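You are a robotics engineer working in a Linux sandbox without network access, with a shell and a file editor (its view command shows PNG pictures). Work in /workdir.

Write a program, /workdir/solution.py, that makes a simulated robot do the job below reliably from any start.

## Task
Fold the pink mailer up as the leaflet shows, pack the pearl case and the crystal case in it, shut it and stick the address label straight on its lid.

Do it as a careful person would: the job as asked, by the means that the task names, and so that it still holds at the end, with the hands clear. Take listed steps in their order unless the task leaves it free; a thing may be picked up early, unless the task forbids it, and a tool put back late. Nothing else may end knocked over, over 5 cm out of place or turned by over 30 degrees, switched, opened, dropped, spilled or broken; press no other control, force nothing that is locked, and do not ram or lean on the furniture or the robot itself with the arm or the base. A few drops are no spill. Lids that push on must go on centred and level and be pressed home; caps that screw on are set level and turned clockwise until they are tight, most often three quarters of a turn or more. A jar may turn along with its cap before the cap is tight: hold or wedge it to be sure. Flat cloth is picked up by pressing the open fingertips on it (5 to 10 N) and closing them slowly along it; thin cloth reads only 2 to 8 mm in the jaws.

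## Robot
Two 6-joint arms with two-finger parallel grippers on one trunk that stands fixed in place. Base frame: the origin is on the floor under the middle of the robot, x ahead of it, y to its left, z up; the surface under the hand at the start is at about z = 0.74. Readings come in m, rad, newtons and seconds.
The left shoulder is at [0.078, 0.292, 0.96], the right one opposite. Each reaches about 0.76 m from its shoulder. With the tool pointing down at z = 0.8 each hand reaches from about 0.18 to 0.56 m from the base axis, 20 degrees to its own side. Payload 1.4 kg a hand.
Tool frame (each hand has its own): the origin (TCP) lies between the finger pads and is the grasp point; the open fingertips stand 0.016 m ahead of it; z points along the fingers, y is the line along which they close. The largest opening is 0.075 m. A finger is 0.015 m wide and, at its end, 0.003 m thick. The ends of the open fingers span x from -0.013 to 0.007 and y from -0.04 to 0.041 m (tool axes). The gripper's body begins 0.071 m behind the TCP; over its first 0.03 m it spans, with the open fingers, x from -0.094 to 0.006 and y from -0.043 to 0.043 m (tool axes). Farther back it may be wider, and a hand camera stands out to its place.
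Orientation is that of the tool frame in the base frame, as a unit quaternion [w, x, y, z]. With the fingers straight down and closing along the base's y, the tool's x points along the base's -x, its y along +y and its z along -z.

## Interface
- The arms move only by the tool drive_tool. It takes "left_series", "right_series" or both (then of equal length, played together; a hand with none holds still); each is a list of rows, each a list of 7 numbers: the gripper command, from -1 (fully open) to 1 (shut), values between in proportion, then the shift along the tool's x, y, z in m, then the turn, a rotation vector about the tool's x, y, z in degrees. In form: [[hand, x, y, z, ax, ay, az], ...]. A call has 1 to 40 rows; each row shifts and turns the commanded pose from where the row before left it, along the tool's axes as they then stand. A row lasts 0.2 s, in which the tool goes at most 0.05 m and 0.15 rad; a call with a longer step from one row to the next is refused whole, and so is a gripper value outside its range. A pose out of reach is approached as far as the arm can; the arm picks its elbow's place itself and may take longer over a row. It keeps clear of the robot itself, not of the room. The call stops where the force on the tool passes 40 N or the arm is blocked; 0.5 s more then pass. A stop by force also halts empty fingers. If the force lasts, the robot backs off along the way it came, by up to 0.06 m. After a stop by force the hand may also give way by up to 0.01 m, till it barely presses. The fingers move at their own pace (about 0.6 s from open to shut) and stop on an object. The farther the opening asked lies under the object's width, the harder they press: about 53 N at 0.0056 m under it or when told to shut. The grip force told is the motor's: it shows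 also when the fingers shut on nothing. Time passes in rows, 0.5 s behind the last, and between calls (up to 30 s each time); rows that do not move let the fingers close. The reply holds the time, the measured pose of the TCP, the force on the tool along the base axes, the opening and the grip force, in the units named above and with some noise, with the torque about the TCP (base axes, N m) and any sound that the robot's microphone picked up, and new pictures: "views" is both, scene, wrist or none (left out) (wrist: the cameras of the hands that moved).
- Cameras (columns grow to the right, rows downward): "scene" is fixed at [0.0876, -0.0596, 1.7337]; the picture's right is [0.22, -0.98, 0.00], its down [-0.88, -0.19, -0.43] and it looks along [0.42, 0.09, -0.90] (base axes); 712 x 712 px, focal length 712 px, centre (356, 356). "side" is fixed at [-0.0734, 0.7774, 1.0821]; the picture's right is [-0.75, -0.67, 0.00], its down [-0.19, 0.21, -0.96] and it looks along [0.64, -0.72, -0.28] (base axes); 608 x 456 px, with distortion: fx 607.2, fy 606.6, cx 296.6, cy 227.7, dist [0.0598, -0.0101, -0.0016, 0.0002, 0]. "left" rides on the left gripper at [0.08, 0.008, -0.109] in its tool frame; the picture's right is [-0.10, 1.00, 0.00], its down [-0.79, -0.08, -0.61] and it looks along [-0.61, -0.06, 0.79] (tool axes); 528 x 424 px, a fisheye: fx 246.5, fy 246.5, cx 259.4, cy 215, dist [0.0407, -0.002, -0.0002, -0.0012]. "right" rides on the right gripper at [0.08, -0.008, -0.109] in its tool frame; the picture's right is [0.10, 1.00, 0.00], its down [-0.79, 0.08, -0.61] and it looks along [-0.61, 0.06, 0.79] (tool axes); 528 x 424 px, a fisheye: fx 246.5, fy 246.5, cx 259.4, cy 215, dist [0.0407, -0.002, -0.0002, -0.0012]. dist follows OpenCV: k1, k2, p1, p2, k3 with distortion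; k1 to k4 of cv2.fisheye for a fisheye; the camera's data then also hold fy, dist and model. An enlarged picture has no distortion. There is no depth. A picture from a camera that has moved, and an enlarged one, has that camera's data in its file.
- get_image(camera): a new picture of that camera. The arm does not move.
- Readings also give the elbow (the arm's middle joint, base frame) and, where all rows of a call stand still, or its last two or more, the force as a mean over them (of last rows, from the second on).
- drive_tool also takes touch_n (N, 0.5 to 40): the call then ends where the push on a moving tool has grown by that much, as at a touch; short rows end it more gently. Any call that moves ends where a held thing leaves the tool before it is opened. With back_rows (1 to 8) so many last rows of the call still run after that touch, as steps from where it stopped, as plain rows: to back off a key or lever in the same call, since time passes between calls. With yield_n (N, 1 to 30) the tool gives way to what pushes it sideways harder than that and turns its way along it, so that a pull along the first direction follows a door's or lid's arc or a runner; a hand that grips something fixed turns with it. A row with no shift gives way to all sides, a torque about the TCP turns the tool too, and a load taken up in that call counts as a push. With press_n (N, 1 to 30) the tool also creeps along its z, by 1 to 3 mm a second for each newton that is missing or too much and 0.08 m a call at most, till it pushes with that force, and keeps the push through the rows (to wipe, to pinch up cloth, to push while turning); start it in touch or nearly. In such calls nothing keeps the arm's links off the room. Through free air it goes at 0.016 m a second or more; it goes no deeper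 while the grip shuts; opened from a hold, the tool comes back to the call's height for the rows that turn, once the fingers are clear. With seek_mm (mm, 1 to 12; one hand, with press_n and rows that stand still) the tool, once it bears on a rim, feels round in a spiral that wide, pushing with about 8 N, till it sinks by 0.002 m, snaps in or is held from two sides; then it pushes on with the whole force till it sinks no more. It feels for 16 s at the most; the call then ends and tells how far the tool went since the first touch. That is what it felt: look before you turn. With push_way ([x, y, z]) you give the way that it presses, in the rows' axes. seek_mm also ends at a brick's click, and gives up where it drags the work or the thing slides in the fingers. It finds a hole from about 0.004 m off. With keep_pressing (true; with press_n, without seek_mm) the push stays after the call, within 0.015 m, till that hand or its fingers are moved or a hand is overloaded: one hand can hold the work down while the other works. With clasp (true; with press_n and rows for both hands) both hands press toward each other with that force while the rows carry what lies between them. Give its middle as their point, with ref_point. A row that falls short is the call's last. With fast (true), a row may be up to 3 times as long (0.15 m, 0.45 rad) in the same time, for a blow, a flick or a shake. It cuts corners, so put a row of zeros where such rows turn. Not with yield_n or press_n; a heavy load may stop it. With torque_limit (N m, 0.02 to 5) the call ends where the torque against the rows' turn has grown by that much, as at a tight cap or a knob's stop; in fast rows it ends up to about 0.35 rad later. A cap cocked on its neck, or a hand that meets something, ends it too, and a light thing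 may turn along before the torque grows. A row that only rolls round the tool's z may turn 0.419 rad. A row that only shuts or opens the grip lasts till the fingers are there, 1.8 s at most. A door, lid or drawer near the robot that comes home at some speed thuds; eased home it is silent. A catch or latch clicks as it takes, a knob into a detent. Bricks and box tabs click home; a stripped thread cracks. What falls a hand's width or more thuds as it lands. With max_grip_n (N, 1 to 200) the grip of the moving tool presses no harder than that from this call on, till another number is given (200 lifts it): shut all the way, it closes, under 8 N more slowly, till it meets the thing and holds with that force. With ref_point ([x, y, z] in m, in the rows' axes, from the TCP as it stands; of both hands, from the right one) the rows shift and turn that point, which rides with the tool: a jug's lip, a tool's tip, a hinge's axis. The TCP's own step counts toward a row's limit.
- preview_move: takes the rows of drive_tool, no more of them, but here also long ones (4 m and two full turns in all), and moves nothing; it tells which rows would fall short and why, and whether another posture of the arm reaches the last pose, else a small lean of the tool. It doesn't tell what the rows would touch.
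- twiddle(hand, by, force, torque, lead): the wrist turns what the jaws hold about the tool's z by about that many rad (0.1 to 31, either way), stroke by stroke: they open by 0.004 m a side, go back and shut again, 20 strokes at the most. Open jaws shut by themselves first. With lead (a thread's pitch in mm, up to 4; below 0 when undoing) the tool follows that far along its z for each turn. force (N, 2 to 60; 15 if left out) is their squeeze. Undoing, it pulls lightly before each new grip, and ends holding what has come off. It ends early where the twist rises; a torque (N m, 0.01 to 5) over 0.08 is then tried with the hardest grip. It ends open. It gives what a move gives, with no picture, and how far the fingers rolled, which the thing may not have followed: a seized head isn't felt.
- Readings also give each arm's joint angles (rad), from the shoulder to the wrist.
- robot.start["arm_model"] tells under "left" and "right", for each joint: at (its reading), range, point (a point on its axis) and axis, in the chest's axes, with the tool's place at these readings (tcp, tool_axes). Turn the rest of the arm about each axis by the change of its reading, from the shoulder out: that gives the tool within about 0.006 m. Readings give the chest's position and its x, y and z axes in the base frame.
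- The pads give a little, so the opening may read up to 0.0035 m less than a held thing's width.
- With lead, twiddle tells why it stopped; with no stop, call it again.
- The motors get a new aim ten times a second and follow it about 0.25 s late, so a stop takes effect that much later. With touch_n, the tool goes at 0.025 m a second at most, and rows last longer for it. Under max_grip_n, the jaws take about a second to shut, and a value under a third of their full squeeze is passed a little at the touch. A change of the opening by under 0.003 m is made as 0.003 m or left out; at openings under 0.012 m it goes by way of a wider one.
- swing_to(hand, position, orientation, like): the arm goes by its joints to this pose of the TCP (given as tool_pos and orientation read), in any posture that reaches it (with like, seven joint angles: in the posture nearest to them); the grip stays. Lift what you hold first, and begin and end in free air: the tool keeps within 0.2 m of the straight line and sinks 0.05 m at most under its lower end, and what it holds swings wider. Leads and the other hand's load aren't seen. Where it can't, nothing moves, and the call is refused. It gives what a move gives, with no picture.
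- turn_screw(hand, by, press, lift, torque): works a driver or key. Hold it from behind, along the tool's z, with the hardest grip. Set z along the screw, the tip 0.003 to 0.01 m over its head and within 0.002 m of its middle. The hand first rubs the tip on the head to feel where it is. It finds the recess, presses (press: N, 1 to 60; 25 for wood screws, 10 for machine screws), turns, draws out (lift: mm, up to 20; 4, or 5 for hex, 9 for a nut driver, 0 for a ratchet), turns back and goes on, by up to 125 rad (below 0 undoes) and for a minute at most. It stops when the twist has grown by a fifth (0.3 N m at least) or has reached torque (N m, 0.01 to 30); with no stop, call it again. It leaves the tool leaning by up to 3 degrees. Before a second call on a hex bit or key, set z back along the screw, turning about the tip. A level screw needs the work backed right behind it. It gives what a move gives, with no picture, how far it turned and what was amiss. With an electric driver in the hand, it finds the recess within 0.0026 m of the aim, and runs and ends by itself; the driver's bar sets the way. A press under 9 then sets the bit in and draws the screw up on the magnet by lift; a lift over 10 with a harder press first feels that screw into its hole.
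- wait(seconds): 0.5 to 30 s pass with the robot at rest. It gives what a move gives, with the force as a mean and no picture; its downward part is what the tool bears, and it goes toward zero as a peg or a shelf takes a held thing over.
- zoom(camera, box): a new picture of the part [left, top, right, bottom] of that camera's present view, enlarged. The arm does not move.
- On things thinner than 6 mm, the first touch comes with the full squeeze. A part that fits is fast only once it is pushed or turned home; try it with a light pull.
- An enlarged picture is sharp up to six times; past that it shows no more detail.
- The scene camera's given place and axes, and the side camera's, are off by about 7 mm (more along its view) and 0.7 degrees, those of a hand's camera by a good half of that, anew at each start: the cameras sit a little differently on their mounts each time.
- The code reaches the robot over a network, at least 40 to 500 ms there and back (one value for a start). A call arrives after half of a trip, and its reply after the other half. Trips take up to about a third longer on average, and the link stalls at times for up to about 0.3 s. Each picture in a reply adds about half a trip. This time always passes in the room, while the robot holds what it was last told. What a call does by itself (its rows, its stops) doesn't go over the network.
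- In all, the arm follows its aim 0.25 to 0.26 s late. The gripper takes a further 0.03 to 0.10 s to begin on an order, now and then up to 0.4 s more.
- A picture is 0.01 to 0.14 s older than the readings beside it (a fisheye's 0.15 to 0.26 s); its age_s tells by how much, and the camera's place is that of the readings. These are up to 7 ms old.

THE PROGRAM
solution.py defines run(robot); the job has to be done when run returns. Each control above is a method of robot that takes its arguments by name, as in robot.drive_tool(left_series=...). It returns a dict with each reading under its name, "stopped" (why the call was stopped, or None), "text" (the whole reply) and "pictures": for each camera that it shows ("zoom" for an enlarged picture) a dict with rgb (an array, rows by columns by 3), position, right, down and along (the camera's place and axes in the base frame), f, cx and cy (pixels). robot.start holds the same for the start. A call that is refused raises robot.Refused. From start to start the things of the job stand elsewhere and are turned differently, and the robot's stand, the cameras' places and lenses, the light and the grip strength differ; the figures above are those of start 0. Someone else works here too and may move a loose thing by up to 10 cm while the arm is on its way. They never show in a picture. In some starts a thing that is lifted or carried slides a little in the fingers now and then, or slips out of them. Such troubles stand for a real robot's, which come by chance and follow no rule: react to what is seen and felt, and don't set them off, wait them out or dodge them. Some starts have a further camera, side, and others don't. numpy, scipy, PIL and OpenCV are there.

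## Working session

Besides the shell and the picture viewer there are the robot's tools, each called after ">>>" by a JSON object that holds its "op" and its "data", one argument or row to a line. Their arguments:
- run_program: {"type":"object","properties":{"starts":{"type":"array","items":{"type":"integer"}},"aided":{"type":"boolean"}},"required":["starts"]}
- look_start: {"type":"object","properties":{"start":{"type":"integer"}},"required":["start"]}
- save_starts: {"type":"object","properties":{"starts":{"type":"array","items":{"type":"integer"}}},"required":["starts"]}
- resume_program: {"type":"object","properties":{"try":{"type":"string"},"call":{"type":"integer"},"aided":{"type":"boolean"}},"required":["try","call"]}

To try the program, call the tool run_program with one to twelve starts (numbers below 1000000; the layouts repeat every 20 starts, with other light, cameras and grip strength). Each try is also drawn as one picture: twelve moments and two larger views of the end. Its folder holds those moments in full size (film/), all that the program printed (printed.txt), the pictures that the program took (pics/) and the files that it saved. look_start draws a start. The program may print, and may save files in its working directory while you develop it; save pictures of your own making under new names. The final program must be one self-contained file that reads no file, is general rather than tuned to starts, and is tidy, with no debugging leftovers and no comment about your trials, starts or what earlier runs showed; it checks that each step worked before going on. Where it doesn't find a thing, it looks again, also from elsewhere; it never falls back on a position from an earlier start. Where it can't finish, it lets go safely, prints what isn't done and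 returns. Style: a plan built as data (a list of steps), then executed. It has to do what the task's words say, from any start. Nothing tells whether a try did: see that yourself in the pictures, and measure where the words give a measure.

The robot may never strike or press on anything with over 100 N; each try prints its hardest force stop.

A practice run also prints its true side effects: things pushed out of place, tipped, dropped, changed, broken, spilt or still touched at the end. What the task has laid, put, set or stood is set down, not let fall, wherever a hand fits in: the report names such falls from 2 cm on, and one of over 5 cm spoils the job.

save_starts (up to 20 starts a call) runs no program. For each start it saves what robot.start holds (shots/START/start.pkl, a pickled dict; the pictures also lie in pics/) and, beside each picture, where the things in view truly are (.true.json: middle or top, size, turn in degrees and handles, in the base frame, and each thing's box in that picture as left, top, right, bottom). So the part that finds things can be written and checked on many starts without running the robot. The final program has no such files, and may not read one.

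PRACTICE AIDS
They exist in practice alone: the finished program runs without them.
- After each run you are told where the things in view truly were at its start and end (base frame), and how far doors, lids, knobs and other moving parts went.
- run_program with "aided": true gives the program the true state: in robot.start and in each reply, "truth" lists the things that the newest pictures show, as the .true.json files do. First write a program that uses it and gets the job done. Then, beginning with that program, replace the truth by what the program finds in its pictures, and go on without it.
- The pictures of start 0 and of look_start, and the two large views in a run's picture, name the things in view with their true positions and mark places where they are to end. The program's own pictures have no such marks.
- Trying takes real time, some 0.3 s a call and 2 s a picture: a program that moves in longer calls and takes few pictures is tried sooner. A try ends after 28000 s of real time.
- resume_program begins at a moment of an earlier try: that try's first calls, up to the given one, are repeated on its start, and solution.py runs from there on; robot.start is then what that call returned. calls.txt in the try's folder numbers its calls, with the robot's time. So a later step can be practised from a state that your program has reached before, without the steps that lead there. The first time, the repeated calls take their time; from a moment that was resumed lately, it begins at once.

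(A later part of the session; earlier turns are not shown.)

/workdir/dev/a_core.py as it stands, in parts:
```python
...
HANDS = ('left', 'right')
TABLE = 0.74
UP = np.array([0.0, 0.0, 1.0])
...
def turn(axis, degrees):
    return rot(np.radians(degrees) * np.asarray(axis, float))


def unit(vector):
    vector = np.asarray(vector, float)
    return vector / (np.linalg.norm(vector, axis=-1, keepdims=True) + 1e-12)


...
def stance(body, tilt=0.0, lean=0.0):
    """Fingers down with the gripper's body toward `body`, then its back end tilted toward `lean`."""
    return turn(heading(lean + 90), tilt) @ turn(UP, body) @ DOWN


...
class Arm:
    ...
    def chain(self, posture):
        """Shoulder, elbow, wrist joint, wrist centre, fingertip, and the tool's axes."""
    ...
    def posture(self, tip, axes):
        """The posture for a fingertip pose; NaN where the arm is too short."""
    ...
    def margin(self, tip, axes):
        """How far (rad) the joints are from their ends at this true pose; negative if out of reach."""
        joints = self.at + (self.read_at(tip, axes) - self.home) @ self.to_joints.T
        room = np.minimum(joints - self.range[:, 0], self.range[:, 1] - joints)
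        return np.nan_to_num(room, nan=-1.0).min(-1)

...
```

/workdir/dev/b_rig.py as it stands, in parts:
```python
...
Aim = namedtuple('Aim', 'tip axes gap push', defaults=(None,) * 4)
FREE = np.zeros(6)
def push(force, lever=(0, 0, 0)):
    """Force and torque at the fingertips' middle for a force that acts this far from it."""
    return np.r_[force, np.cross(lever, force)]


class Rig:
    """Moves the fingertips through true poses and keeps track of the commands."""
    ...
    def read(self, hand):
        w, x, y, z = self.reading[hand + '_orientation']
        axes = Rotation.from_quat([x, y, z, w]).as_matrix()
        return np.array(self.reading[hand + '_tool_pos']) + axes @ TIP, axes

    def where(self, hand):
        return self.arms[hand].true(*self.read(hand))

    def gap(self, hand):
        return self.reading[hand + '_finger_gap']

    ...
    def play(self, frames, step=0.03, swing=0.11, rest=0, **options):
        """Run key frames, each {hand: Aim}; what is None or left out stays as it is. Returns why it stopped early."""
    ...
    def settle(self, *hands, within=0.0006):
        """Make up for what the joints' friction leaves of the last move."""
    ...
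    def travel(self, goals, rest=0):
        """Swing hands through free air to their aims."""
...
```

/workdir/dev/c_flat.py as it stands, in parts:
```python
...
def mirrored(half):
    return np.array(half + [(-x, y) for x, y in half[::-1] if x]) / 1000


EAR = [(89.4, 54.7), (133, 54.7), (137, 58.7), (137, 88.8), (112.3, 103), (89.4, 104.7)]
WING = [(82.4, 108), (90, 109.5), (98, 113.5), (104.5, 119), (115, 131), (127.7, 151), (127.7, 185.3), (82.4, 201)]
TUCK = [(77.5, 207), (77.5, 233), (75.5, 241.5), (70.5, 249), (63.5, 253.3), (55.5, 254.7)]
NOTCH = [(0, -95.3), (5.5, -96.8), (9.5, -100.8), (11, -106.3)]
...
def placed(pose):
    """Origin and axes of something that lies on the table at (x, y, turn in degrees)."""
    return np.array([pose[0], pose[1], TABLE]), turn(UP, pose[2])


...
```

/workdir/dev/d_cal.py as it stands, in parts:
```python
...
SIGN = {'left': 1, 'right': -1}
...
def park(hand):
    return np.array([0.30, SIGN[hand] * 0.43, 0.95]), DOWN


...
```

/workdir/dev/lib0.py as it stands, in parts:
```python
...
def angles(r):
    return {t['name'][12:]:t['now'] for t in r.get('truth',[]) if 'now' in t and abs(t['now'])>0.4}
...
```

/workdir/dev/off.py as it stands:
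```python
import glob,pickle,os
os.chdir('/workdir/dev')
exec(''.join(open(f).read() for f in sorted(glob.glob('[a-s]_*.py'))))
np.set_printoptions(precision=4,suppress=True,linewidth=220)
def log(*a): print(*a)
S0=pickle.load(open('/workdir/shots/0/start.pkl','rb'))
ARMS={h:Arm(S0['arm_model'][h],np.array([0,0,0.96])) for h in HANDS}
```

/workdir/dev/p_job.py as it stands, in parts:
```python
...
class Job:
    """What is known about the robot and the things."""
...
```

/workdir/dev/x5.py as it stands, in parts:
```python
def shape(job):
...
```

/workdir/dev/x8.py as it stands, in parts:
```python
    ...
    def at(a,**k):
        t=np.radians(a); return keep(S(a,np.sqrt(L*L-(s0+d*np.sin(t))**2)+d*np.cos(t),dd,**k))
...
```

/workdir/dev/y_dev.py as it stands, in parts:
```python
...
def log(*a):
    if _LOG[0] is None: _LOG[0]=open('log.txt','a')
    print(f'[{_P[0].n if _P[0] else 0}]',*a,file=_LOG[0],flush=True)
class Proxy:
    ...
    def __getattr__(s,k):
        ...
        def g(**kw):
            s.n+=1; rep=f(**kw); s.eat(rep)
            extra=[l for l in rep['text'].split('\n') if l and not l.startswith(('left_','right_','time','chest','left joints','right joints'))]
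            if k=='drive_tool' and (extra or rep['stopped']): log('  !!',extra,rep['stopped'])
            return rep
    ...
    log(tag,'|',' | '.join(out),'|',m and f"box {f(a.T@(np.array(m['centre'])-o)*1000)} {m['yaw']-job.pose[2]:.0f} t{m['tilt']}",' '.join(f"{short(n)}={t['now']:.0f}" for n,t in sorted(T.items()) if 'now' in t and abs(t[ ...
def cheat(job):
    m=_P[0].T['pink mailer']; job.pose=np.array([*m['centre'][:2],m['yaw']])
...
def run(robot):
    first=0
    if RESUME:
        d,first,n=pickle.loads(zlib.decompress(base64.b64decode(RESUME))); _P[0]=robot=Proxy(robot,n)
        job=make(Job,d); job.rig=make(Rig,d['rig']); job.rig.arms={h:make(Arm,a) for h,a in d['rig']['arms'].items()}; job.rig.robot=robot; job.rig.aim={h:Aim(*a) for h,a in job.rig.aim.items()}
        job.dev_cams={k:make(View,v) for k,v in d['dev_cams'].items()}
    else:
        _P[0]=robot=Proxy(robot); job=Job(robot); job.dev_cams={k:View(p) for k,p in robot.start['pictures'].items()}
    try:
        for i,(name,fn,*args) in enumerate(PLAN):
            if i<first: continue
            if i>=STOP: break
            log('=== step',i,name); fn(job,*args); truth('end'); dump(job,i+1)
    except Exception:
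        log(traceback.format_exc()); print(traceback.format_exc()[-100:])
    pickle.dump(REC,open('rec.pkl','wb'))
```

>>> {"op": "resume_program", "data": {
  "try": "026_start15",
  "call": 49,
  "aided": true
}}

```text
start 15: the program ran to its end; ended at 232 s after 56 calls; force stops 1, the hardest at 40 N; side effects: parcel is still touched; parcel front is still touched; picture: runs/029_start15/film.png
truly, at the start (base frame, m): pink mailer middle [0.354, 0.019, 0.741], turned -81.0 degrees; pearl case middle [0.572, 0.284, 0.748], turned 77.0 degrees; pink mailer inside top [0.358, 0.019, 0.742], turned -81.0 degrees; crystal case middle [0.456, 0.288, 0.748], turned 117.0 degrees; address label middle [0.562, -0.215, 0.815], turned -54.0 degrees; pink mailer right front ear middle [0.294, -0.104, 0.741], turned to -0.0 degrees (shut 90.0, open 0.0); pink mailer right outer wall middle [0.372, -0.1, 0.741], turned to -0.0 degrees (shut 90.0, open 0.0); pink mailer right wall top middle [0.377, -0.129, 0.741], turned to 0.0 degrees (shut 90.0, open 0.0); pink mailer right inner wall middle [0.382, -0.158, 0.741], turned to 0.0 degrees (shut 90.0, open 0.0); pink mailer front wall middle [0.276, 0.006, 0.741], turned to 0.0 degrees (shut 90.0, open 0.0); pink mailer right back ear middle [0.448, -0.08, 0.741], turned to 0.0 degrees (shut 90.0, open 0.0); pink mailer back wall middle [0.433, 0.031, 0.741], turned to -0.0 degrees (shut 90.0, open 0.0); pink mailer left inner wall middle [0.327, 0.196, 0.741], turned to 0.0 degrees (shut 90.0, open 0.0); pink mailer left wall top middle [0.331, 0.166, 0.741], turned to 0.0 degrees (shut 90.0, open 0.0); pink mailer left outer wall middle [0.336, 0.137, 0.741], turned to -0.0 degrees (shut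 90.0, open 0.0); pink mailer right lid wing middle [0.527, -0.058, 0.741], turned to 0.0 degrees (shut 90.0, open 0.0)
truly, at the end (base frame, m): pink mailer middle [0.414, 0.025, 0.741], turned -84.0 degrees; pearl case middle [0.572, 0.284, 0.748], turned 77.0 degrees; pink mailer inside top [0.418, 0.026, 0.742], turned -84.0 degrees; crystal case middle [0.456, 0.288, 0.748], turned 117.0 degrees; address label middle [0.562, -0.215, 0.815], turned -54.0 degrees; pink mailer left front ear middle [0.332, 0.13, 0.758], turned to 0.1 degrees (shut 90.0, open 0.0); pink mailer front wall middle [0.342, 0.018, 0.759], turned to 41.2 degrees (shut 90.0, open 0.0); pink mailer left outer wall middle [0.403, 0.144, 0.741], turned to 0.1 degrees (shut 90.0, open 0.0); pink mailer left wall top middle [0.4, 0.174, 0.741], turned to -0.3 degrees (shut 90.0, open 0.0); pink mailer left inner wall middle [0.397, 0.202, 0.75], turned to 19.1 degrees (shut 90.0, open 0.0); pink mailer left back ear middle [0.481, 0.144, 0.741], turned to 0.4 degrees (shut 90.0, open 0.0); pink mailer back wall middle [0.493, 0.033, 0.741], turned to 0.0 degrees (shut 90.0, open 0.0); pink mailer right front ear middle [0.354, -0.093, 0.758], turned to 0.0 degrees (shut 90.0, open 0.0); pink mailer right outer wall middle [0.426, -0.094, 0.741], turned to 0.3 degrees (shut 90.0, open 0.0); pink mailer right wall top middle [0.428, -0.124, 0.742], turned to -0.7 degrees (shut 90.0, open 0.0); pink mailer right back ear middle [0.502, -0.079, 0.741], turned to 0.4 degrees (shut 90.0, open 0.0)
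truly, parts that move: pink mailer right front ear turns from 90 (shut) to 0 (open) degrees: -0 at the start, -0 to -0 on the way, 0 at the end; pink mailer right outer wall turns from 90 (shut) to 0 (open) degrees: -0 at the start, -0.1 to 0.5 on the way, 0.3 at the end; pink mailer right wall top turns from 90 (shut) to 0 (open) degrees: 0 at the start, -1 to 0.5 on the way, -0.7 at the end; pink mailer right inner wall turns from 90 (shut) to 0 (open) degrees: 0 at the start, 0 to 46.9 on the way, 15 at the end; pink mailer front wall turns from 90 (shut) to 0 (open) degrees: 0 at the start, 0 to 59.4 on the way, 41.2 at the end; pink mailer right back ear turns from 90 (shut) to 0 (open) degrees: 0 at the start, 0 to 0.4 on the way, 0.4 at the end; pink mailer back wall turns from 90 (shut) to 0 (open) degrees: -0 at the start, -0.7 to 0.1 on the way, 0 at the end; pink mailer left inner wall turns from 90 (shut) to 0 (open) degrees: 0 at the start, 0 to 45.8 on the way, 19.1 at the end
pose lies out of the {h} arm\'s reach')
<run_path>.Trouble: a pose lies out of the left arm's reach
```

```bash
cd /workdir/dev; ./lg | grep -v ' T end'
```

```text
/workdir/runs/029_start15
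[49] === step 1 inner
[56] shut 12.1 | L -171,0,-2 e -1,0,-3 F -3.7,1.7,26.5 g53 | box 7,3,1 0 t0 
[57] 45 13.2 | L -162,2,16 e 1,2,-4 F 1.7,2.0,21.8 g49 | box 7,3,1 0 t0 liw=46
[58] off | L -174,-1,79 e 1,-1,-2 F -0.6,0.9,0.9 g74 | box 9,1,1 1 t0 liw=20
[65] shut 12.1 | R 177,-3,-3 e 2,-3,-4 F 0.4,1.8,26.3 g53 | box -1,0,1 0 t0 
[66] 45 12.9 | R 169,-1,16 e 1,-1,-4 F -3.9,2.2,24.3 g49 | box -1,0,1 0 t0 riw=47
[67] off | R 183,1,80 e 2,1,-2 F -0.3,-0.4,-0.5 g74 | box -4,-1,1 0 t0 riw=15
[68] === step 2 front
[76] shut 11.4 | L -69,-69,-3 e -4,-3,-4 F 1.7,-2.0,29.1 g67 | box 1,4,1 -1 t0 liw=20
[77]   !! ['stops so far: 1, the hardest at 40 N', 'stopped in row 18 (left hand): the force on the tool passed its limit at 40 N (the readings are from after the stop); the commanded pose is now the measured one'] stopped in row 
[77] 36 0.2 | L -67,-66,20 e 0,0,0 F -0.1,-0.7,0.7 g56 | box -0,5,1 -1 t0 fw=14 liw=19
[78]   !! ['stops so far: 1, the hardest at 40 N'] None
[78] off | L -63,-62,70 e 2,3,-6 F 1.3,1.6,-0.6 g75 | box -1,8,1 -2 t0 fw=14 liw=19
[79]   !! ['stops so far: 1, the hardest at 40 N'] None
[80]   !! ['stops so far: 1, the hardest at 40 N'] None
[81]   !! ['stops so far: 1, the hardest at 40 N'] None
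[82]   !! ['stops so far: 1, the hardest at 40 N'] None
[83]   !! ['stops so far: 1, the hardest at 40 N'] None
[84]   !! ['stops so far: 1, the hardest at 40 N'] None
[85]   !! ['stops so far: 1, the hardest at 40 N'] None
[86]   !! ['stops so far: 1, the hardest at 40 N'] None
[86] shut 7.6 | L -65,-63,-2 e -0,-3,-3 F 1.7,-0.9,24.9 g73 | box 1,7,1 -1 t0 fw=11 liw=19
[87]   !! ['stops so far: 1, the hardest at 40 N'] None
[87] 36 7.1 | L -63,-53,16 e 2,-4,-4 F -0.3,-3.9,11.5 g50 | box 2,16,1 -1 t0 fw=44 liw=19
[88]   !! ['stops so far: 1, the hardest at 40 N'] None
[88] off | L -68,-60,79 e -3,-4,3 F 0.2,-0.3,0.0 g74 | box -1,26,1 -1 t0 fw=21 liw=19
[89]   !! ['stops so far: 1, the hardest at 40 N'] None
[90]   !! ['stops so far: 1, the hardest at 40 N'] None
[91]   !! ['stops so far: 1, the hardest at 40 N'] None
[92]   !! ['stops so far: 1, the hardest at 40 N'] None
[93]   !! ['stops so far: 1, the hardest at 40 N'] None
[94]   !! ['stops so far: 1, the hardest at 40 N'] None
[95]   !! ['stops so far: 1, the hardest at 40 N'] None
[95] shut 11.5 | L -67,-66,-3 e -2,-3,-4 F 2.9,-2.5,27.1 g73 | box 0,2,1 0 t0 fw=21 liw=19
[96]   !! ['stops so far: 1, the hardest at 40 N'] None
[96] 36 9.6 | L -64,-57,15 e 1,-5,-4 F -0.7,-3.8,13.4 g48 | box 0,11,1 -1 t0 fw=59 liw=19
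[97]   !! ['stops so far: 1, the hardest at 40 N'] None
[97] off | L -65,-62,77 e -0,-2,1 F 1.0,0.5,-0.5 g74 | box -2,20,1 -1 t0 fw=29 liw=19
[98]   !! ['stops so far: 1, the hardest at 40 N'] None
[99]   !! ['stops so far: 1, the hardest at 40 N'] None
[100]   !! ['stops so far: 1, the hardest at 40 N'] None
[101]   !! ['stops so far: 1, the hardest at 40 N'] None
[102]   !! ['stops so far: 1, the hardest at 40 N'] None
[103]   !! ['stops so far: 1, the hardest at 40 N'] None
[104]   !! ['stops so far: 1, the hardest at 40 N'] None
[105]   !! ['stops so far: 1, the hardest at 40 N'] None
[105] shut 8.5 | L -64,-58,-3 e 1,-2,-4 F 3.0,-0.8,25.0 g58 | box 1,6,1 0 t0 fw=41 liw=19
[105] Traceback (most recent call last):
  File "solution.py", line 701, in run
    log('=== step',i,name); fn(job,*args); truth('end'); dump(job,i+1)
                            ~~^^^^^^^^^^^
  File "solution.py", line 743, in front
    if res('front wall')<44: flip(*a,36,res('front wall'),0.022)
                             ~~~~^^^^^^^^^^^^^^^^^^^^^^^^^^^^^^^
  File "solution.py", line 724, in flip
    rig.play([{h:at(a,press=press)} for a in np.arange(2,most+1,2)],rest=1); both(job,'%d '%most+G()); g=rig.gap(h)
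    ~~~~~~~~^^^^^^^^^^^^^^^^^^^^^^^^^^^^^^^^^^^^^^^^^^^^^^^^^^^^^^^^^^^^^^^
  File "solution.py", line 685, in _rec
    r=_play(s,*a,**k)
  File "solution.py", line 300, in play
    raise Trouble(f'a pose lies out of the {h} arm\'s reach')
<run_path>.Trouble: a pose lies out of the left arm's reach
```

```bash
cd /workdir/dev; python3 - <<'E'
s=open('y_dev.py').read()
s=s.replace("not l.startswith(('left_','right_','time','chest','left joints','right joints'))","not l.startswith(('left_','right_','time','chest','left joints','right joints','stops so far'))")
s=s.replace("log('  !!',extra,rep['stopped'])","log('  !!',str(extra)[:200])")
s=s.replace("log(traceback.format_exc()); print(traceback.format_exc()[-100:])","t=traceback.format_exc().split('\\n'); log('Traceback',' < '.join(l.strip()[18:] for l in t[::-1] if l.startswith('  File'))[:150],t[-2])")
open('y_dev.py','w').write(s)
E
cat > e_card.py <<'E'


# ---------------------------------------------------------------- the mailer as hinged panels

def cut_panels():
    """Each panel's parent, a point on its crease, the way it runs from there when flat, and its outline (mm)."""
    def band(half, near, far):
        return [(-half, near), (half, near), (half, far), (-half, far)]

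    def both(half):
        return [tuple(p) for p in mirrored(half) * 1000]

    panels = {'base': (None, (0, 0), (0, 0), band(92, -52.4, 52.4)),
              'front': ('base', (0, -52.4), (0, -1), both(NOTCH + [(89.4, -106.3), (89.4, -52.4)])),
              'back': ('base', (0, 52.4), (0, 1), band(89.4, 52.4, 106.4)),
              'lid': ('back', (0, 106.4), (0, 1), band(82.4, 106.4, 207.3)),
              'tuck': ('lid', (0, 207.3), (0, 1), both(TUCK))}
    parts = [('front ear', 'front', 89.4, [(x, -y) for x, y in EAR]), ('back ear', 'back', 89.4, EAR),
             ('wing', 'lid', 82.4, WING), ('outer', 'base', 92, [(92, -53), (146.6, -53), (146.6, 53), (92, 53)]),
             ('top', 'outer', 146.6, [(146.6, -49.7), (152.4, -49.7), (152.4, 49.7), (146.6, 49.7)]),
             ('inner', 'top', 152.4, [(152.4, -49.7), (204.7, -46.6), (204.7, 46.6), (152.4, 49.7)])]
    for side, way in (('left', -1), ('right', 1)):
        for name, parent, crease, outline in parts:
            panels[f'{side} {name}'] = (parent if parent in panels else f'{side} {parent}', (way * crease, 0), (way, 0),
                                        [(way * x, y) for x, y in outline])
    return panels


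PANELS = cut_panels()
PIVOT = 0.8     # height of the creases' axes over the table, mm


def fold(angles):
    """Turn and shift (mm) that take each panel from the flat blank to its place at these crease angles."""
    moves = {'base': (np.eye(3), np.zeros(3))}
    for name, (parent, crease, way, _) in list(PANELS.items())[1:]:
        spin, point = turn(np.cross([*way, 0], UP), angles.get(name, 0.0)), np.array([*crease, PIVOT])
        axes, shift = moves[parent]
        moves[name] = (axes @ spin, axes @ (point - spin @ point) + shift)
    return moves


def on_panel(name, point, angles):
    """Where a point of the flat blank (mm) lies when it is folded."""
    axes, shift = fold(angles)[name]
    return axes @ point + shift
E
cat > clr.py <<'E'
# offline clearance tool
from scipy.spatial import cKDTree
def _box(x,y,z,s=6):
    g=[np.linspace(a,b,max(2,int(abs(b-a)/s)+1)) for a,b in(x,y,z)]; P=np.stack(np.meshgrid(*g,indexing='ij'),-1); m=np.ones(P.shape[:3],bool); m[1:-1,1:-1,1:-1]=False; return P[m]
def _cyl(a,b,r,s=7):
    a,b=np.array(a,float),np.array(b,float); d=unit(b-a); u=unit(np.cross(d,[0.3,0.5,0.8])); v=np.cross(d,u); t=np.linspace(0,6.283,int(6.283*r/s)+3)[:,None]; ring=np.cos(t)*u+np.sin(t)*v
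    return np.vstack([p+r*ring for p in np.linspace(a,b,int(np.linalg.norm(b-a)/s)+2)]+[p+q*r*ring for p in(a,b) for q in(0.3,0.65)])
def hand_cloud(h,aim):
    g=aim.gap*500; f=[]
    for z in np.arange(0,88,3.0):
        x0=np.interp(z,[0,52,72,90],[-5,-55,-93,-93]); t=np.interp(z,[0,25,45,72,90],[2,7,14,26,27])
        for s in(-1,1): f+=[(x,s*(g+y),-z) for x in np.linspace(x0,7,int((7-x0)/5)+2) for y in((0,t) if z<72 else (0,min(t,max(43-g,8))))]
    f=np.array(f); P={'tip':f[f[:,2]>-30],'fin':f[f[:,2]<=-30],'plate':_box((-93,6),(-43,43),(-108,-88)),'motor':_cyl((-43,0,-105),(-43,0,-210),28),
      'cam':np.vstack([_cyl((-10,0,-138),(80,0,-138),6),_box((73,97),(-12+8*SIGN[h],12+8*SIGN[h]),(-147,-120))])}
    P={k:aim.tip+v@aim.axes.T/1000 for k,v in P.items()}
    pts,_=ARMS[h].chain(ARMS[h].posture(aim.tip,aim.axes))
    if not np.isnan(pts[1]).any():
        ax=unit(np.cross(np.cross(UP,unit((pts[0]-ARMS[h].foot)*[1,1,0])),pts[3]-pts[2])); ax*=np.sign(ax@(pts[3]-pts[1])+1e-9)
        P['wrist']=np.vstack([_cyl(pts[3]*1000,(pts[3]+ax*0.1)*1000,33),_cyl(pts[3]*1000,pts[2]*1000,36)])/1000; P['fore']=_cyl(pts[2]*1000,pts[1]*1000,36,12)/1000
    return P
_FL={}
for n,(_,_,_,o) in PANELS.items():
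    o=np.array(o,np.float32); g=np.stack(np.meshgrid(*[np.linspace(a,b,int((b-a)/2.5)+2) for a,b in zip(o.min(0),o.max(0))]),-1).reshape(-1,2)
    _FL[n]=np.array([(*p,0.8) for p in g if cv2.pointPolygonTest(o,(float(p[0]),float(p[1])),True)>-0.1])
BEAM=cKDTree(np.vstack([_box((50,170),(-430,430),(800,885),8),_box((0,90),(-200,200),(885,1150),10)])/1000)
def clear(pose,aims,angles,skip=()):
    """{what: mm}; skip = panels that fingers may touch"""
    o,a=placed(pose); M=fold(angles); out={}; C={h:hand_cloud(h,m) for h,m in aims.items()}
    T={n:cKDTree(o+(p@M[n][0].T+M[n][1])@a.T/1000) for n,p in _FL.items()}
    for h,parts in C.items():
        out[h[0]+':reach']=ARMS[h].margin(aims[h].tip,aims[h].axes)*100
        for k,p in parts.items():
            out[f'{h[0]}:{k}-beam']=BEAM.query(p,distance_upper_bound=0.06)[0].min()*1000-15
            if k!='tip': out[f'{h[0]}:{k}-table']=(p[:,2].min()-TABLE)*1000
            for n,t in T.items():
                if not(k in('tip','fin') and (n in skip or (h,n) in skip)): out[f'{h[0]}:{k}-{n}']=t.query(p,distance_upper_bound=0.04)[0].min()*1000
    if len(C)==2:
        for k,p in C['left'].items():
            t=cKDTree(p)
            for j,q in C['right'].items(): out[f'{k}-{j}']=t.query(q,distance_upper_bound=0.07)[0].min()*1000-15
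    return out
def worst(seq,lim=14,n=7):
    W={}
    for i,c in enumerate(seq):
        for k,v in c.items():
            if v<W.get(k,(lim,))[0]: W[k]=(v,i)
    return '  '.join(f'{k} {v:.0f}@{i}' for k,(v,i) in sorted(W.items(),key=lambda t:t[1])[:n]) or 'clear'
E
python3 - <<'E'
exec(open('/workdir/dev/off.py').read()); exec(open('clr.py').read())
import time
pose=np.array([0.34,0,-90.]); job=Job.__new__(Job); job.pose=pose
def rear(h,p,R,gap,n):
    y=R[:,1]*np.sign(R[:,1]@placed(job.pose)[1]@n); return Aim(job.at(*p)-y*gap/2,R,gap)
t=time.time()
for px,py,body,tilt,lean in((40,25,0,25,-60),(40,25,0,35,-60),(60,25,0,25,-70),(20,30,0,40,-60),(60,25,-45,25,-70),(60,25,45,25,-70)):
  for x,lam,side in((-60,10,0),(-60,10,20),(-30,10,30)):
    seq=[]
    for th in(15,45,80):
        R=turn([-1,0,0],side)@job.stance(-90,lam,180)
        seq.append(clear(pose,{'right':Aim(job.at(px,py,2),job.stance(body,tilt,lean),0.0),'left':rear('left',(x,-52.4-54*np.cos(np.radians(th)),54*np.sin(np.radians(th))-10),R,0.05,[0,-1,0])},{'front':th,'tuck':90},('base','front')))
    print(px,py,body,tilt,lean,'|',x,lam,side,worst(seq,n=4))
print(time.time()-t)
E
```

```text
40 25 0 25 -60 | -60 10 0 l:fore-beam 9@0  r:tip-back 10@0
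40 25 0 25 -60 | -60 10 20 l:fore-beam 5@0  r:tip-back 10@0  l:plate-beam 14@0
40 25 0 25 -60 | -30 10 30 l:fore-beam 4@0  r:tip-back 10@0
40 25 0 35 -60 | -60 10 0 r:tip-back 7@0  l:fore-beam 9@0  r:fin-back 12@0  r:fin-table 13@0
40 25 0 35 -60 | -60 10 20 l:fore-beam 5@0  r:tip-back 7@0  r:fin-back 12@0  r:fin-table 13@0
40 25 0 35 -60 | -30 10 30 l:fore-beam 4@0  r:tip-back 7@0  r:fin-back 12@0  r:fin-table 13@0
60 25 0 25 -70 | -60 10 0 l:fore-beam 9@0  r:tip-back 12@0
60 25 0 25 -70 | -60 10 20 l:fore-beam 5@0  r:tip-back 12@0  l:plate-beam 14@0
60 25 0 25 -70 | -30 10 30 l:fore-beam 4@0  r:tip-back 12@0
20 30 0 40 -60 | -60 10 0 r:tip-back 4@0  r:fin-back 9@0  l:fore-beam 9@0  r:fin-table 9@0
20 30 0 40 -60 | -60 10 20 r:tip-back 4@0  l:fore-beam 5@0  r:fin-back 9@0  r:fin-table 9@0
20 30 0 40 -60 | -30 10 30 r:tip-back 4@0  l:fore-beam 4@0  r:fin-back 9@0  r:fin-table 9@0
60 25 -45 25 -70 | -60 10 0 plate-cam -3@2  wrist-cam -3@0  fin-cam 2@2  l:fore-beam 9@0
60 25 -45 25 -70 | -60 10 20 l:fore-beam 5@0  r:tip-right outer 10@0  r:tip-back 11@0  r:fin-right outer 14@0
60 25 -45 25 -70 | -30 10 30 l:fore-beam 4@0  r:tip-right outer 10@0  r:tip-back 11@0  r:fin-right outer 14@0
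60 25 45 25 -70 | -60 10 0 l:fore-beam 9@0
60 25 45 25 -70 | -60 10 20 l:fore-beam 5@0  l:plate-beam 14@0
60 25 45 25 -70 | -30 10 30 l:fore-beam 4@0
1.6594657897949219
```

```bash
cd /workdir/dev; cat > p_job.py <<'E'


# ---------------------------------------------------------------- the job

class Job:
    """What is known about the robot and the things."""

    def __init__(self, robot):
        self.rig = Rig(robot)
        self.fixed = {name: None for name in robot.start['pictures'] if name not in HANDS}
        self.pose = None

    def at(self, x, y, z=0.0):
        """A point given in mm in the mailer's frame."""
        origin, axes = placed(self.pose)
        return origin + axes @ np.array([x, y, z]) / 1000

    def aim(self, point, axes, gap=0.0, finger=(0, 0, 0), force=(0, 0, 0)):
        """An aim given in the mailer's frame and in mm; with `finger`, the point is for the fingertip on that side."""
        frame = placed(self.pose)[1]
        offset = frame @ axes[:, 1] * np.sign(axes[:, 1] @ finger) * gap / 2000
        return Aim(self.at(*point) - offset, frame @ axes, gap / 1000, push(frame @ force, offset))


def pointing(body, tilt=0.0, lean=0.0):
    """A stance in the mailer's frame; its directions are counted from the mailer's y, toward its left."""
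    return stance(body + 90, tilt, lean + 90)
E
cat > x9.py <<'E'
X,Y=np.eye(3)[:2]
def ang(n): return _P[0].T[n]['now']
def crease(name,along):
    _,p,w,o=PANELS[name]; n=np.array([*w,0.]); e=np.abs(np.cross(n,UP)); p=np.array([*p,0.])
    return p+e*along+1.6*UP,n,((np.array(o)-p[:2])@n[:2]).max()
def flip(job,h,name,along,body,most,d=3,press=14):
    rig=job.rig; H,n,L=crease(name,along); g=L+d; R=lambda a: turn(np.cross(n,UP),a)@pointing(body)
    heel=lambda out,z,F=0*UP: job.aim(H+n*(L+out)+(z-1.6)*UP,R(-4),g,n,F)
    rig.travel({h:heel(3,70)}); rig.play([{h:heel(3,4)}],rest=2); rig.settle(h)
    rig.play([{h:heel(3,0,-2*UP)},{h:heel(-2,0,-2*UP-2*n),'rows':7}],rest=1)
    H=H+n*(placed(job.pose)[1].T@(rig.where(h)[0]-heel(0,0).tip)@n)*1000
    toe=lambda a,gap,F,z=0: job.aim(H-n*d+z*UP,R(a),gap,-n,-F*UP)
    rig.play([{h:toe(-1.5,g,press)._replace(push=push(-press*UP))}],rest=1)
    keep=lambda a: a._replace(gap=0.03)
    rig.play([{h:keep(Aim())}],rest=4,max_grip_n=11); g=rig.gap(h)*1000
    rig.play([{h:keep(toe(a,g-d*(1-np.cos(np.radians(a)))-a/30,press))} for a in np.linspace(2,most,most//3)],rest=1); both(job,'flip %.1f'%rig.reading[h+'_grasp_force']); g=rig.gap(h)*1000
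    back=max(most-24,3)
    rig.play([{h:keep(toe(back,g,press*0.6))}],swing=0.08)
    rig.play([{h:toe(back,g+12,0,3),'rows':3},{h:toe(back,g+12,0,70)}],rest=1); both(job,'off'); cheat(job)
def pinch(job,h,name,along,body,res):
    rig=job.rig; H,n,L=crease(name,along); g=min(74,L*np.cos(np.radians(res))+26); R=lambda a: turn(np.cross(n,UP),a)@pointing(body)
    toe=lambda a,gap,d,z: job.aim(H-n*d+z*UP,R(a),gap,-n)
    rig.travel({h:toe(0,g,14,70)}); rig.play([{h:toe(-10,g,14,14)}],rest=1); both(job,'straddle')
    rig.play([{h:toe(-10,26,3,8),'rows':5}],rest=1,max_grip_n=30); both(job,'half')
    rig.play([{h:toe(0,0,0,3),'rows':4}],rest=3); both(job,'pinched')
def bend(job,h,name,along,body,a,hold=0):
    rig=job.rig; H,n,L=crease(name,along); R=lambda a: turn(np.cross(n,UP),a)
    G=lambda a,gap=0: job.aim(H+R(a)@(3*UP),R(a)@pointing(body),gap)
    rig.play([{h:G(a)}],rest=2); both(job,'bent %d T %s'%(a,rig.reading[h+'_wrist_torque']))
    if hold: rig.robot.wait(seconds=hold)
    rig.play([{h:G(a-27)}],rest=1); both(job,' back')
    rig.play([{h:G(a-27,16)}],rest=3); both(job,' free')
def tuck(job):
    h='left'; a=(job,h,'tuck',-45,-90); rig=job.rig
    flip(*a,70); pinch(*a,43)
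    for b,hold in((20,0),(20,0),(20,15),(30,0)):
        bend(*a,b,hold); rig.play([{h:Aim(gap=0)}],rest=3)
    job.pose=np.array([0.345,0,-90]); rig.play([{h:job.aim((-45,207.3,5),pointing(-90))}],step=0.01,rest=2); both(job,'slid')
    rig.play([{h:Aim(gap=0.03),'rows':3},{h:job.aim((-45,207.3,80),pointing(-90),30)}]); cheat(job)
def pin(job,h,point,R,force=15):
    job.rig.travel({h:job.aim((*point,75),R)}); job.rig.play([{h:job.aim((*point,6),R)},{h:job.aim((*point,1.6),R),'rows':2},{h:job.aim((*point,1.6),R,force=-force*UP)}],rest=1); both(job,'pin')
def unpin(job,h):
    a=job.rig.aim[h]; job.rig.play([{h:Aim(push=FREE)},{h:Aim(a.tip+0.07*UP)}]); job.rig.travel({h:park(h)})
def front(job):
    h='left'; a=(job,h,'front',-55,-90); rig=job.rig
    flip(*a,38)
    R=pointing(-90,12,180); E=lambda th,out,low,F=0*UP: job.aim(on_panel('front',np.array([-55,-106.3,0]),{'front':th})-out*Y-low*UP,R,50,-Y,F)
    rig.travel({h:E(12,6,-40)}); pin(job,'right',(35,20),pointing(20,30,-60))
    rig.play([{h:E(12,6,9)}],rest=1); both(job,'behind')
    for th in(12,25,40,55,70,85,100):
        rig.play([{h:E(th,-2,9+th/8,Y*2.5)}],step=0.006,rest=1); both(job,th)
    rig.play([{h:E(70,0,20)}]); unpin(job,'right'); cheat(job); pinch(*a,70); bend(*a,27)
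    rig.play([{h:job.aim((-55,-52.4,80),pointing(-90),16)}]); cheat(job)
def inner(job):
    for h,s in(('left',-1),('right',1)): flip(job,h,h+' inner',0,0,50,2); job.rig.travel({h:park(h)})
PLAN=[('cal',calibrate),('tuck',tuck),('inner',inner),('front',front)]
E
./bld -r 026 1 x9.py
```

```text
resume: try 026_start15 call 49
built 48498
```

>>> {"op": "resume_program", "data": {
  "try": "026_start15",
  "call": 49,
  "aided": true
}}

```text
start 15: the program ran to its end; ended at 79 s after 0 calls; force stops 0; side effects: none; picture: runs/030_start15/film.png
truly, at the start (base frame, m): pink mailer middle [0.354, 0.019, 0.741], turned -81.0 degrees; pearl case middle [0.572, 0.284, 0.748], turned 77.0 degrees; pink mailer inside top [0.358, 0.019, 0.742], turned -81.0 degrees; crystal case middle [0.456, 0.288, 0.748], turned 117.0 degrees; address label middle [0.562, -0.215, 0.815], turned -54.0 degrees; pink mailer right front ear middle [0.294, -0.104, 0.741], turned to -0.0 degrees (shut 90.0, open 0.0); pink mailer right outer wall middle [0.372, -0.1, 0.741], turned to -0.0 degrees (shut 90.0, open 0.0); pink mailer right wall top middle [0.377, -0.129, 0.741], turned to 0.0 degrees (shut 90.0, open 0.0); pink mailer right inner wall middle [0.382, -0.158, 0.741], turned to 0.0 degrees (shut 90.0, open 0.0); pink mailer front wall middle [0.276, 0.006, 0.741], turned to 0.0 degrees (shut 90.0, open 0.0); pink mailer right back ear middle [0.448, -0.08, 0.741], turned to 0.0 degrees (shut 90.0, open 0.0); pink mailer back wall middle [0.433, 0.031, 0.741], turned to -0.0 degrees (shut 90.0, open 0.0); pink mailer left inner wall middle [0.327, 0.196, 0.741], turned to 0.0 degrees (shut 90.0, open 0.0); pink mailer left wall top middle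 [0.331, 0.166, 0.741], turned to 0.0 degrees (shut 90.0, open 0.0); pink mailer left outer wall middle [0.336, 0.137, 0.741], turned to -0.0 degrees (shut 90.0, open 0.0); pink mailer right lid wing middle [0.527, -0.058, 0.741], turned to 0.0 degrees (shut 90.0, open 0.0)
truly, at the end (base frame, m): pink mailer middle [0.354, 0.019, 0.741], turned -81.0 degrees; pearl case middle [0.572, 0.284, 0.748], turned 77.0 degrees; pink mailer inside top [0.358, 0.019, 0.742], turned -81.0 degrees; crystal case middle [0.456, 0.288, 0.748], turned 117.0 degrees; address label middle [0.562, -0.215, 0.815], turned -54.0 degrees; pink mailer left inner wall middle [0.327, 0.196, 0.741], turned to 0.0 degrees (shut 90.0, open 0.0); pink mailer left wall top middle [0.331, 0.166, 0.741], turned to 0.0 degrees (shut 90.0, open 0.0); pink mailer right inner wall middle [0.382, -0.158, 0.741], turned to 0.0 degrees (shut 90.0, open 0.0); pink mailer left outer wall middle [0.336, 0.137, 0.741], turned to -0.0 degrees (shut 90.0, open 0.0); pink mailer right wall top middle [0.377, -0.129, 0.741], turned to 0.0 degrees (shut 90.0, open 0.0); pink mailer left back ear middle [0.414, 0.141, 0.741], turned to 0.0 degrees (shut 90.0, open 0.0); pink mailer left front ear middle [0.26, 0.117, 0.741], turned to -0.0 degrees (shut 90.0, open 0.0); pink mailer right front ear middle [0.294, -0.104, 0.741], turned to -0.0 degrees (shut 90.0, open 0.0); pink mailer right outer wall middle [0.372, -0.1, 0.741], turned to -0.0 degrees (shut 90.0, open 0.0); pink mailer left lid wing middle [0.495, 0.144, 0.741], turned to 0.0 degrees (shut 90.0, open 0.0); label feeder middle [0.596, -0.189, 0.777], turned -54.0 degrees
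truly, parts that move: pink mailer right front ear turns from 90 (shut) to 0 (open) degrees: -0 at the start, -0 to -0 on the way, -0 at the end; pink mailer right outer wall turns from 90 (shut) to 0 (open) degrees: -0 at the start, -0 to -0 on the way, -0 at the end; pink mailer right wall top turns from 90 (shut) to 0 (open) degrees: 0 at the start, 0 to 0 on the way, 0 at the end; pink mailer right inner wall turns from 90 (shut) to 0 (open) degrees: 0 at the start, 0 to 0 on the way, 0 at the end; pink mailer front wall turns from 90 (shut) to 0 (open) degrees: 0 at the start, 0 to 0 on the way, 0 at the end; pink mailer right back ear turns from 90 (shut) to 0 (open) degrees: 0 at the start, 0 to 0 on the way, 0 at the end; pink mailer back wall turns from 90 (shut) to 0 (open) degrees: -0 at the start, -0 to -0 on the way, -0 at the end; pink mailer left inner wall turns from 90 (shut) to 0 (open) degrees: 0 at the start, 0 to 0 on the way, 0 at the end
```

```bash
cd /workdir/dev; ./lg | grep -v ' T end'
```

```text
/workdir/runs/030_start15
[49] === step 1 tuck
[49] Traceback , line 328, in arc < , line 334, in travel < , line 766, in flip < , line 792, in tuck < , line 754, in run <run_path>.Trouble: a pose lies out of the left arm's reach
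```

```bash
cd /workdir/dev; python3 - <<'E'
s=open('x9.py').read()
s=s.replace("PLAN=[('cal',calibrate),","""def drag(job,goal):
    rig=job.rig; P={'left':(-125,10),'right':(125,10)}; A=lambda z,F=0*UP:{h:job.aim((*P[h],z),pointing(0),force=F) for h in HANDS}
    rig.travel(A(60)); rig.play([A(6),A(1.6)|{'rows':2},A(1.6,-5*UP)],rest=1); both(job,'down'); fr=[]; start=job.pose; goal=np.array(goal)
    for t in np.linspace(0,1,9)[1:]: job.pose=start+t*(goal-start); fr.append(A(1.6,-5*UP))
    rig.play(fr,step=0.008,rest=2); both(job,'dragged'); rig.settle(*HANDS); both(job,'settled'); rig.play([A(1.6),A(60)]); both(job,'up'); cheat(job); rig.travel({h:park(h) for h in HANDS})
PLAN=[('cal',calibrate),('drag',drag,(0.28,0,-90)),""")
open('x9.py','w').write(s)
E
./bld -r 026 1 x9.py
```

```text
resume: try 026_start15 call 49
built 49100
```

>>> {"op": "resume_program", "data": {
  "try": "026_start15",
  "call": 49,
  "aided": true
}}

```text
start 15: the program ran to its end; ended at 95 s after 6 calls; force stops 1, the hardest at 40 N; side effects: none; picture: runs/031_start15/film.png
truly, at the start (base frame, m): pink mailer middle [0.354, 0.019, 0.741], turned -81.0 degrees; pearl case middle [0.572, 0.284, 0.748], turned 77.0 degrees; pink mailer inside top [0.358, 0.019, 0.742], turned -81.0 degrees; crystal case middle [0.456, 0.288, 0.748], turned 117.0 degrees; address label middle [0.562, -0.215, 0.815], turned -54.0 degrees; pink mailer right front ear middle [0.294, -0.104, 0.741], turned to -0.0 degrees (shut 90.0, open 0.0); pink mailer right outer wall middle [0.372, -0.1, 0.741], turned to -0.0 degrees (shut 90.0, open 0.0); pink mailer right wall top middle [0.377, -0.129, 0.741], turned to 0.0 degrees (shut 90.0, open 0.0); pink mailer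 right inner wall middle [0.382, -0.158, 0.741], turned to 0.0 degrees (shut 90.0, open 0.0); pink mailer front wall middle [0.276, 0.006, 0.741], turned to 0.0 degrees (shut 90.0, open 0.0); pink mailer right back ear middle [0.448, -0.08, 0.741], turned to 0.0 degrees (shut 90.0, open 0.0); pink mailer back wall middle [0.433, 0.031, 0.741], turned to -0.0 degrees (shut 90.0, open 0.0); pink mailer left inner wall middle [0.327, 0.196, 0.741], turned to 0.0 degrees (shut 90.0, open 0.0); pink mailer left wall top middle [0.331, 0.166, 0.741], turned to 0.0 degrees (shut 90.0, open 0.0); pink mailer left outer wall middle [0.336, 0.137, 0.741], turned to -0.0 degrees (shut 90.0, open 0.0); pink mailer right lid wing middle [0.527, -0.058, 0.741], turned to 0.0 degrees (shut 90.0, open 0.0)
truly, at the end (base frame, m): pink mailer middle [0.308, 0.007, 0.741], turned -86.0 degrees; pearl case middle [0.572, 0.284, 0.748], turned 77.0 degrees; pink mailer inside top [0.312, 0.007, 0.743], turned -86.0 degrees; crystal case middle [0.456, 0.288, 0.748], turned 117.0 degrees; address label middle [0.562, -0.215, 0.815], turned -54.0 degrees; pink mailer left inner wall middle [0.296, 0.185, 0.742], turned to -0.0 degrees (shut 90.0, open 0.0); pink mailer right inner wall middle [0.32, -0.172, 0.742], turned to -0.0 degrees (shut 90.0, open 0.0); pink mailer left wall top middle [0.298, 0.156, 0.741], turned to 1.0 degrees (shut 90.0, open 0.0); pink mailer right wall top middle [0.318, -0.143, 0.741], turned to 1.2 degrees (shut 90.0, open 0.0); pink mailer left outer wall middle [0.3, 0.126, 0.741], turned to 0.0 degrees (shut 90.0, open 0.0); pink mailer left back ear middle [0.378, 0.124, 0.741], turned to 0.1 degrees (shut 90.0, open 0.0); pink mailer right outer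 wall middle [0.316, -0.113, 0.741], turned to -0.1 degrees (shut 90.0, open 0.0); pink mailer left front ear middle [0.222, 0.113, 0.741], turned to 0.1 degrees (shut 90.0, open 0.0); pink mailer right front ear middle [0.237, -0.11, 0.741], turned to 0.1 degrees (shut 90.0, open 0.0); pink mailer right back ear middle [0.393, -0.1, 0.741], turned to 0.0 degrees (shut 90.0, open 0.0); pink mailer left lid wing middle [0.459, 0.119, 0.741], turned to 0.0 degrees (shut 90.0, open 0.0)
truly, parts that move: pink mailer right front ear turns from 90 (shut) to 0 (open) degrees: -0 at the start, -0 to 0.1 on the way, 0.1 at the end; pink mailer right outer wall turns from 90 (shut) to 0 (open) degrees: -0 at the start, -0.1 to -0 on the way, -0.1 at the end; pink mailer right wall top turns from 90 (shut) to 0 (open) degrees: 0 at the start, 0 to 1.3 on the way, 1.2 at the end; pink mailer right inner wall turns from 90 (shut) to 0 (open) degrees: 0 at the start, 0 to 0 on the way, -0 at the end; pink mailer front wall turns from 90 (shut) to 0 (open) degrees: 0 at the start, 0 to 0.1 on the way, 0.1 at the end; pink mailer right back ear turns from 90 (shut) to 0 (open) degrees: 0 at the start, 0 to 0 on the way, 0 at the end; pink mailer back wall turns from 90 (shut) to 0 (open) degrees: -0 at the start, -0 to -0 on the way, 0 at the end; pink mailer left inner wall turns from 90 (shut) to 0 (open) degrees: 0 at the start, 0 to 0 on the way, -0 at the end
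```

```bash
cd /workdir/dev; ./lg | grep -v ' T end'
```

```text
/workdir/runs/031_start15
[49] === step 1 drag
[51] down | L -126,10,1 e -1,-0,-1 F 0.8,0.1,7.4 g0 | R 125,10,1 e -0,-0,-1 F -1.1,2.0,8.6 g0 | box -1,1,1 0 t0 
[52] dragged | L -134,34,0 e -9,24,-1 F -3.9,6.5,18.0 g0 | R 117,40,0 e -8,30,-1 F 0.4,7.4,14.7 g0 | box -9,40,1 4 t0 
[53]   !! ['stopped in row 2 (left hand): the force on the tool passed its limit at 40 N (the readings are from after the stop); the commanded pose is now the measured one']
[53] settled | L -132,35,2 e 0,0,0 F 0.3,2.0,3.6 g0 | R 116,38,2 e 0,0,0 F -0.1,0.6,6.7 g0 | box -8,35,1 3 t0 
[54] up | L -127,8,58 e -2,-2,-2 F -0.4,1.2,-1.1 g0 | R 128,7,56 e 3,-3,-4 F -0.1,0.7,-0.6 g0 | box -7,28,1 4 t0 
[55] === step 2 tuck
[55] Traceback , line 328, in arc < , line 334, in travel < , line 766, in flip < , line 792, in tuck < , line 754, in run <run_path>.Trouble: a pose lies out of the left arm's reach
```

```bash
cd /workdir/dev; python3 - <<'E'
s=open('x9.py').read()
a=s.index('def drag'); b=s.index('PLAN=')
s=s[:a]+"""def drag(job,goal):
    rig=job.rig; P={'left':(-112,75),'right':(112,75)}; start=job.pose; goal=np.array(goal)
    p0={h:job.at(*P[h]) for h in HANDS}; job.pose=goal; way={h:placed(goal)[1].T@unit(job.at(*P[h])-p0[h]) for h in HANDS}; job.pose=start
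    A=lambda z,N=0,mu=0:{h:job.aim((*P[h],z),pointing(0,10,180),force=N*(mu*way[h]-UP)) for h in HANDS}
    rig.travel(A(60)); rig.play([A(6),A(1.6)|{'rows':2},A(1.6,3)],rest=1); both(job,'down'); fr=[A(1.6,3,0.5)]
    for t in np.linspace(0,1,9)[1:]: job.pose=start+t*(goal-start); fr.append(A(1.6,3,0.5))
    rig.play(fr,step=0.008,rest=2); both(job,'dragged'); rig.play([A(1.6,2),A(1.6),A(60)]); both(job,'up'); cheat(job); rig.travel({h:park(h) for h in HANDS})
"""+s[b:].replace('(0.28,0,-90)','(0.265,0.02,-90)')
open('x9.py','w').write(s)
E
./bld -r 026 1 x9.py; sed -i "s/s.r.setdefault('truth',\[\])/s.r['truth']=[dict(name='pink mailer',centre=[0.27,0.02,0.74],yaw=-90,tilt=0)]/" dry; sed -i "s/^def cheat(job):/def cheat(job):\n    if globals().get('DRY'): return/" y_dev.py; ./bld -r 026 1 x9.py; ./dry
```

```text
resume: try 026_start15 call 49
built 49246
resume: try 026_start15 call 49
built 49282
Traceback , line 328, in arc < , line 334, in travel < , line 767, in flip < , line 793, in tuck < , line 755, in run sol.Trouble: a pose lies out of the left arm's reach
```

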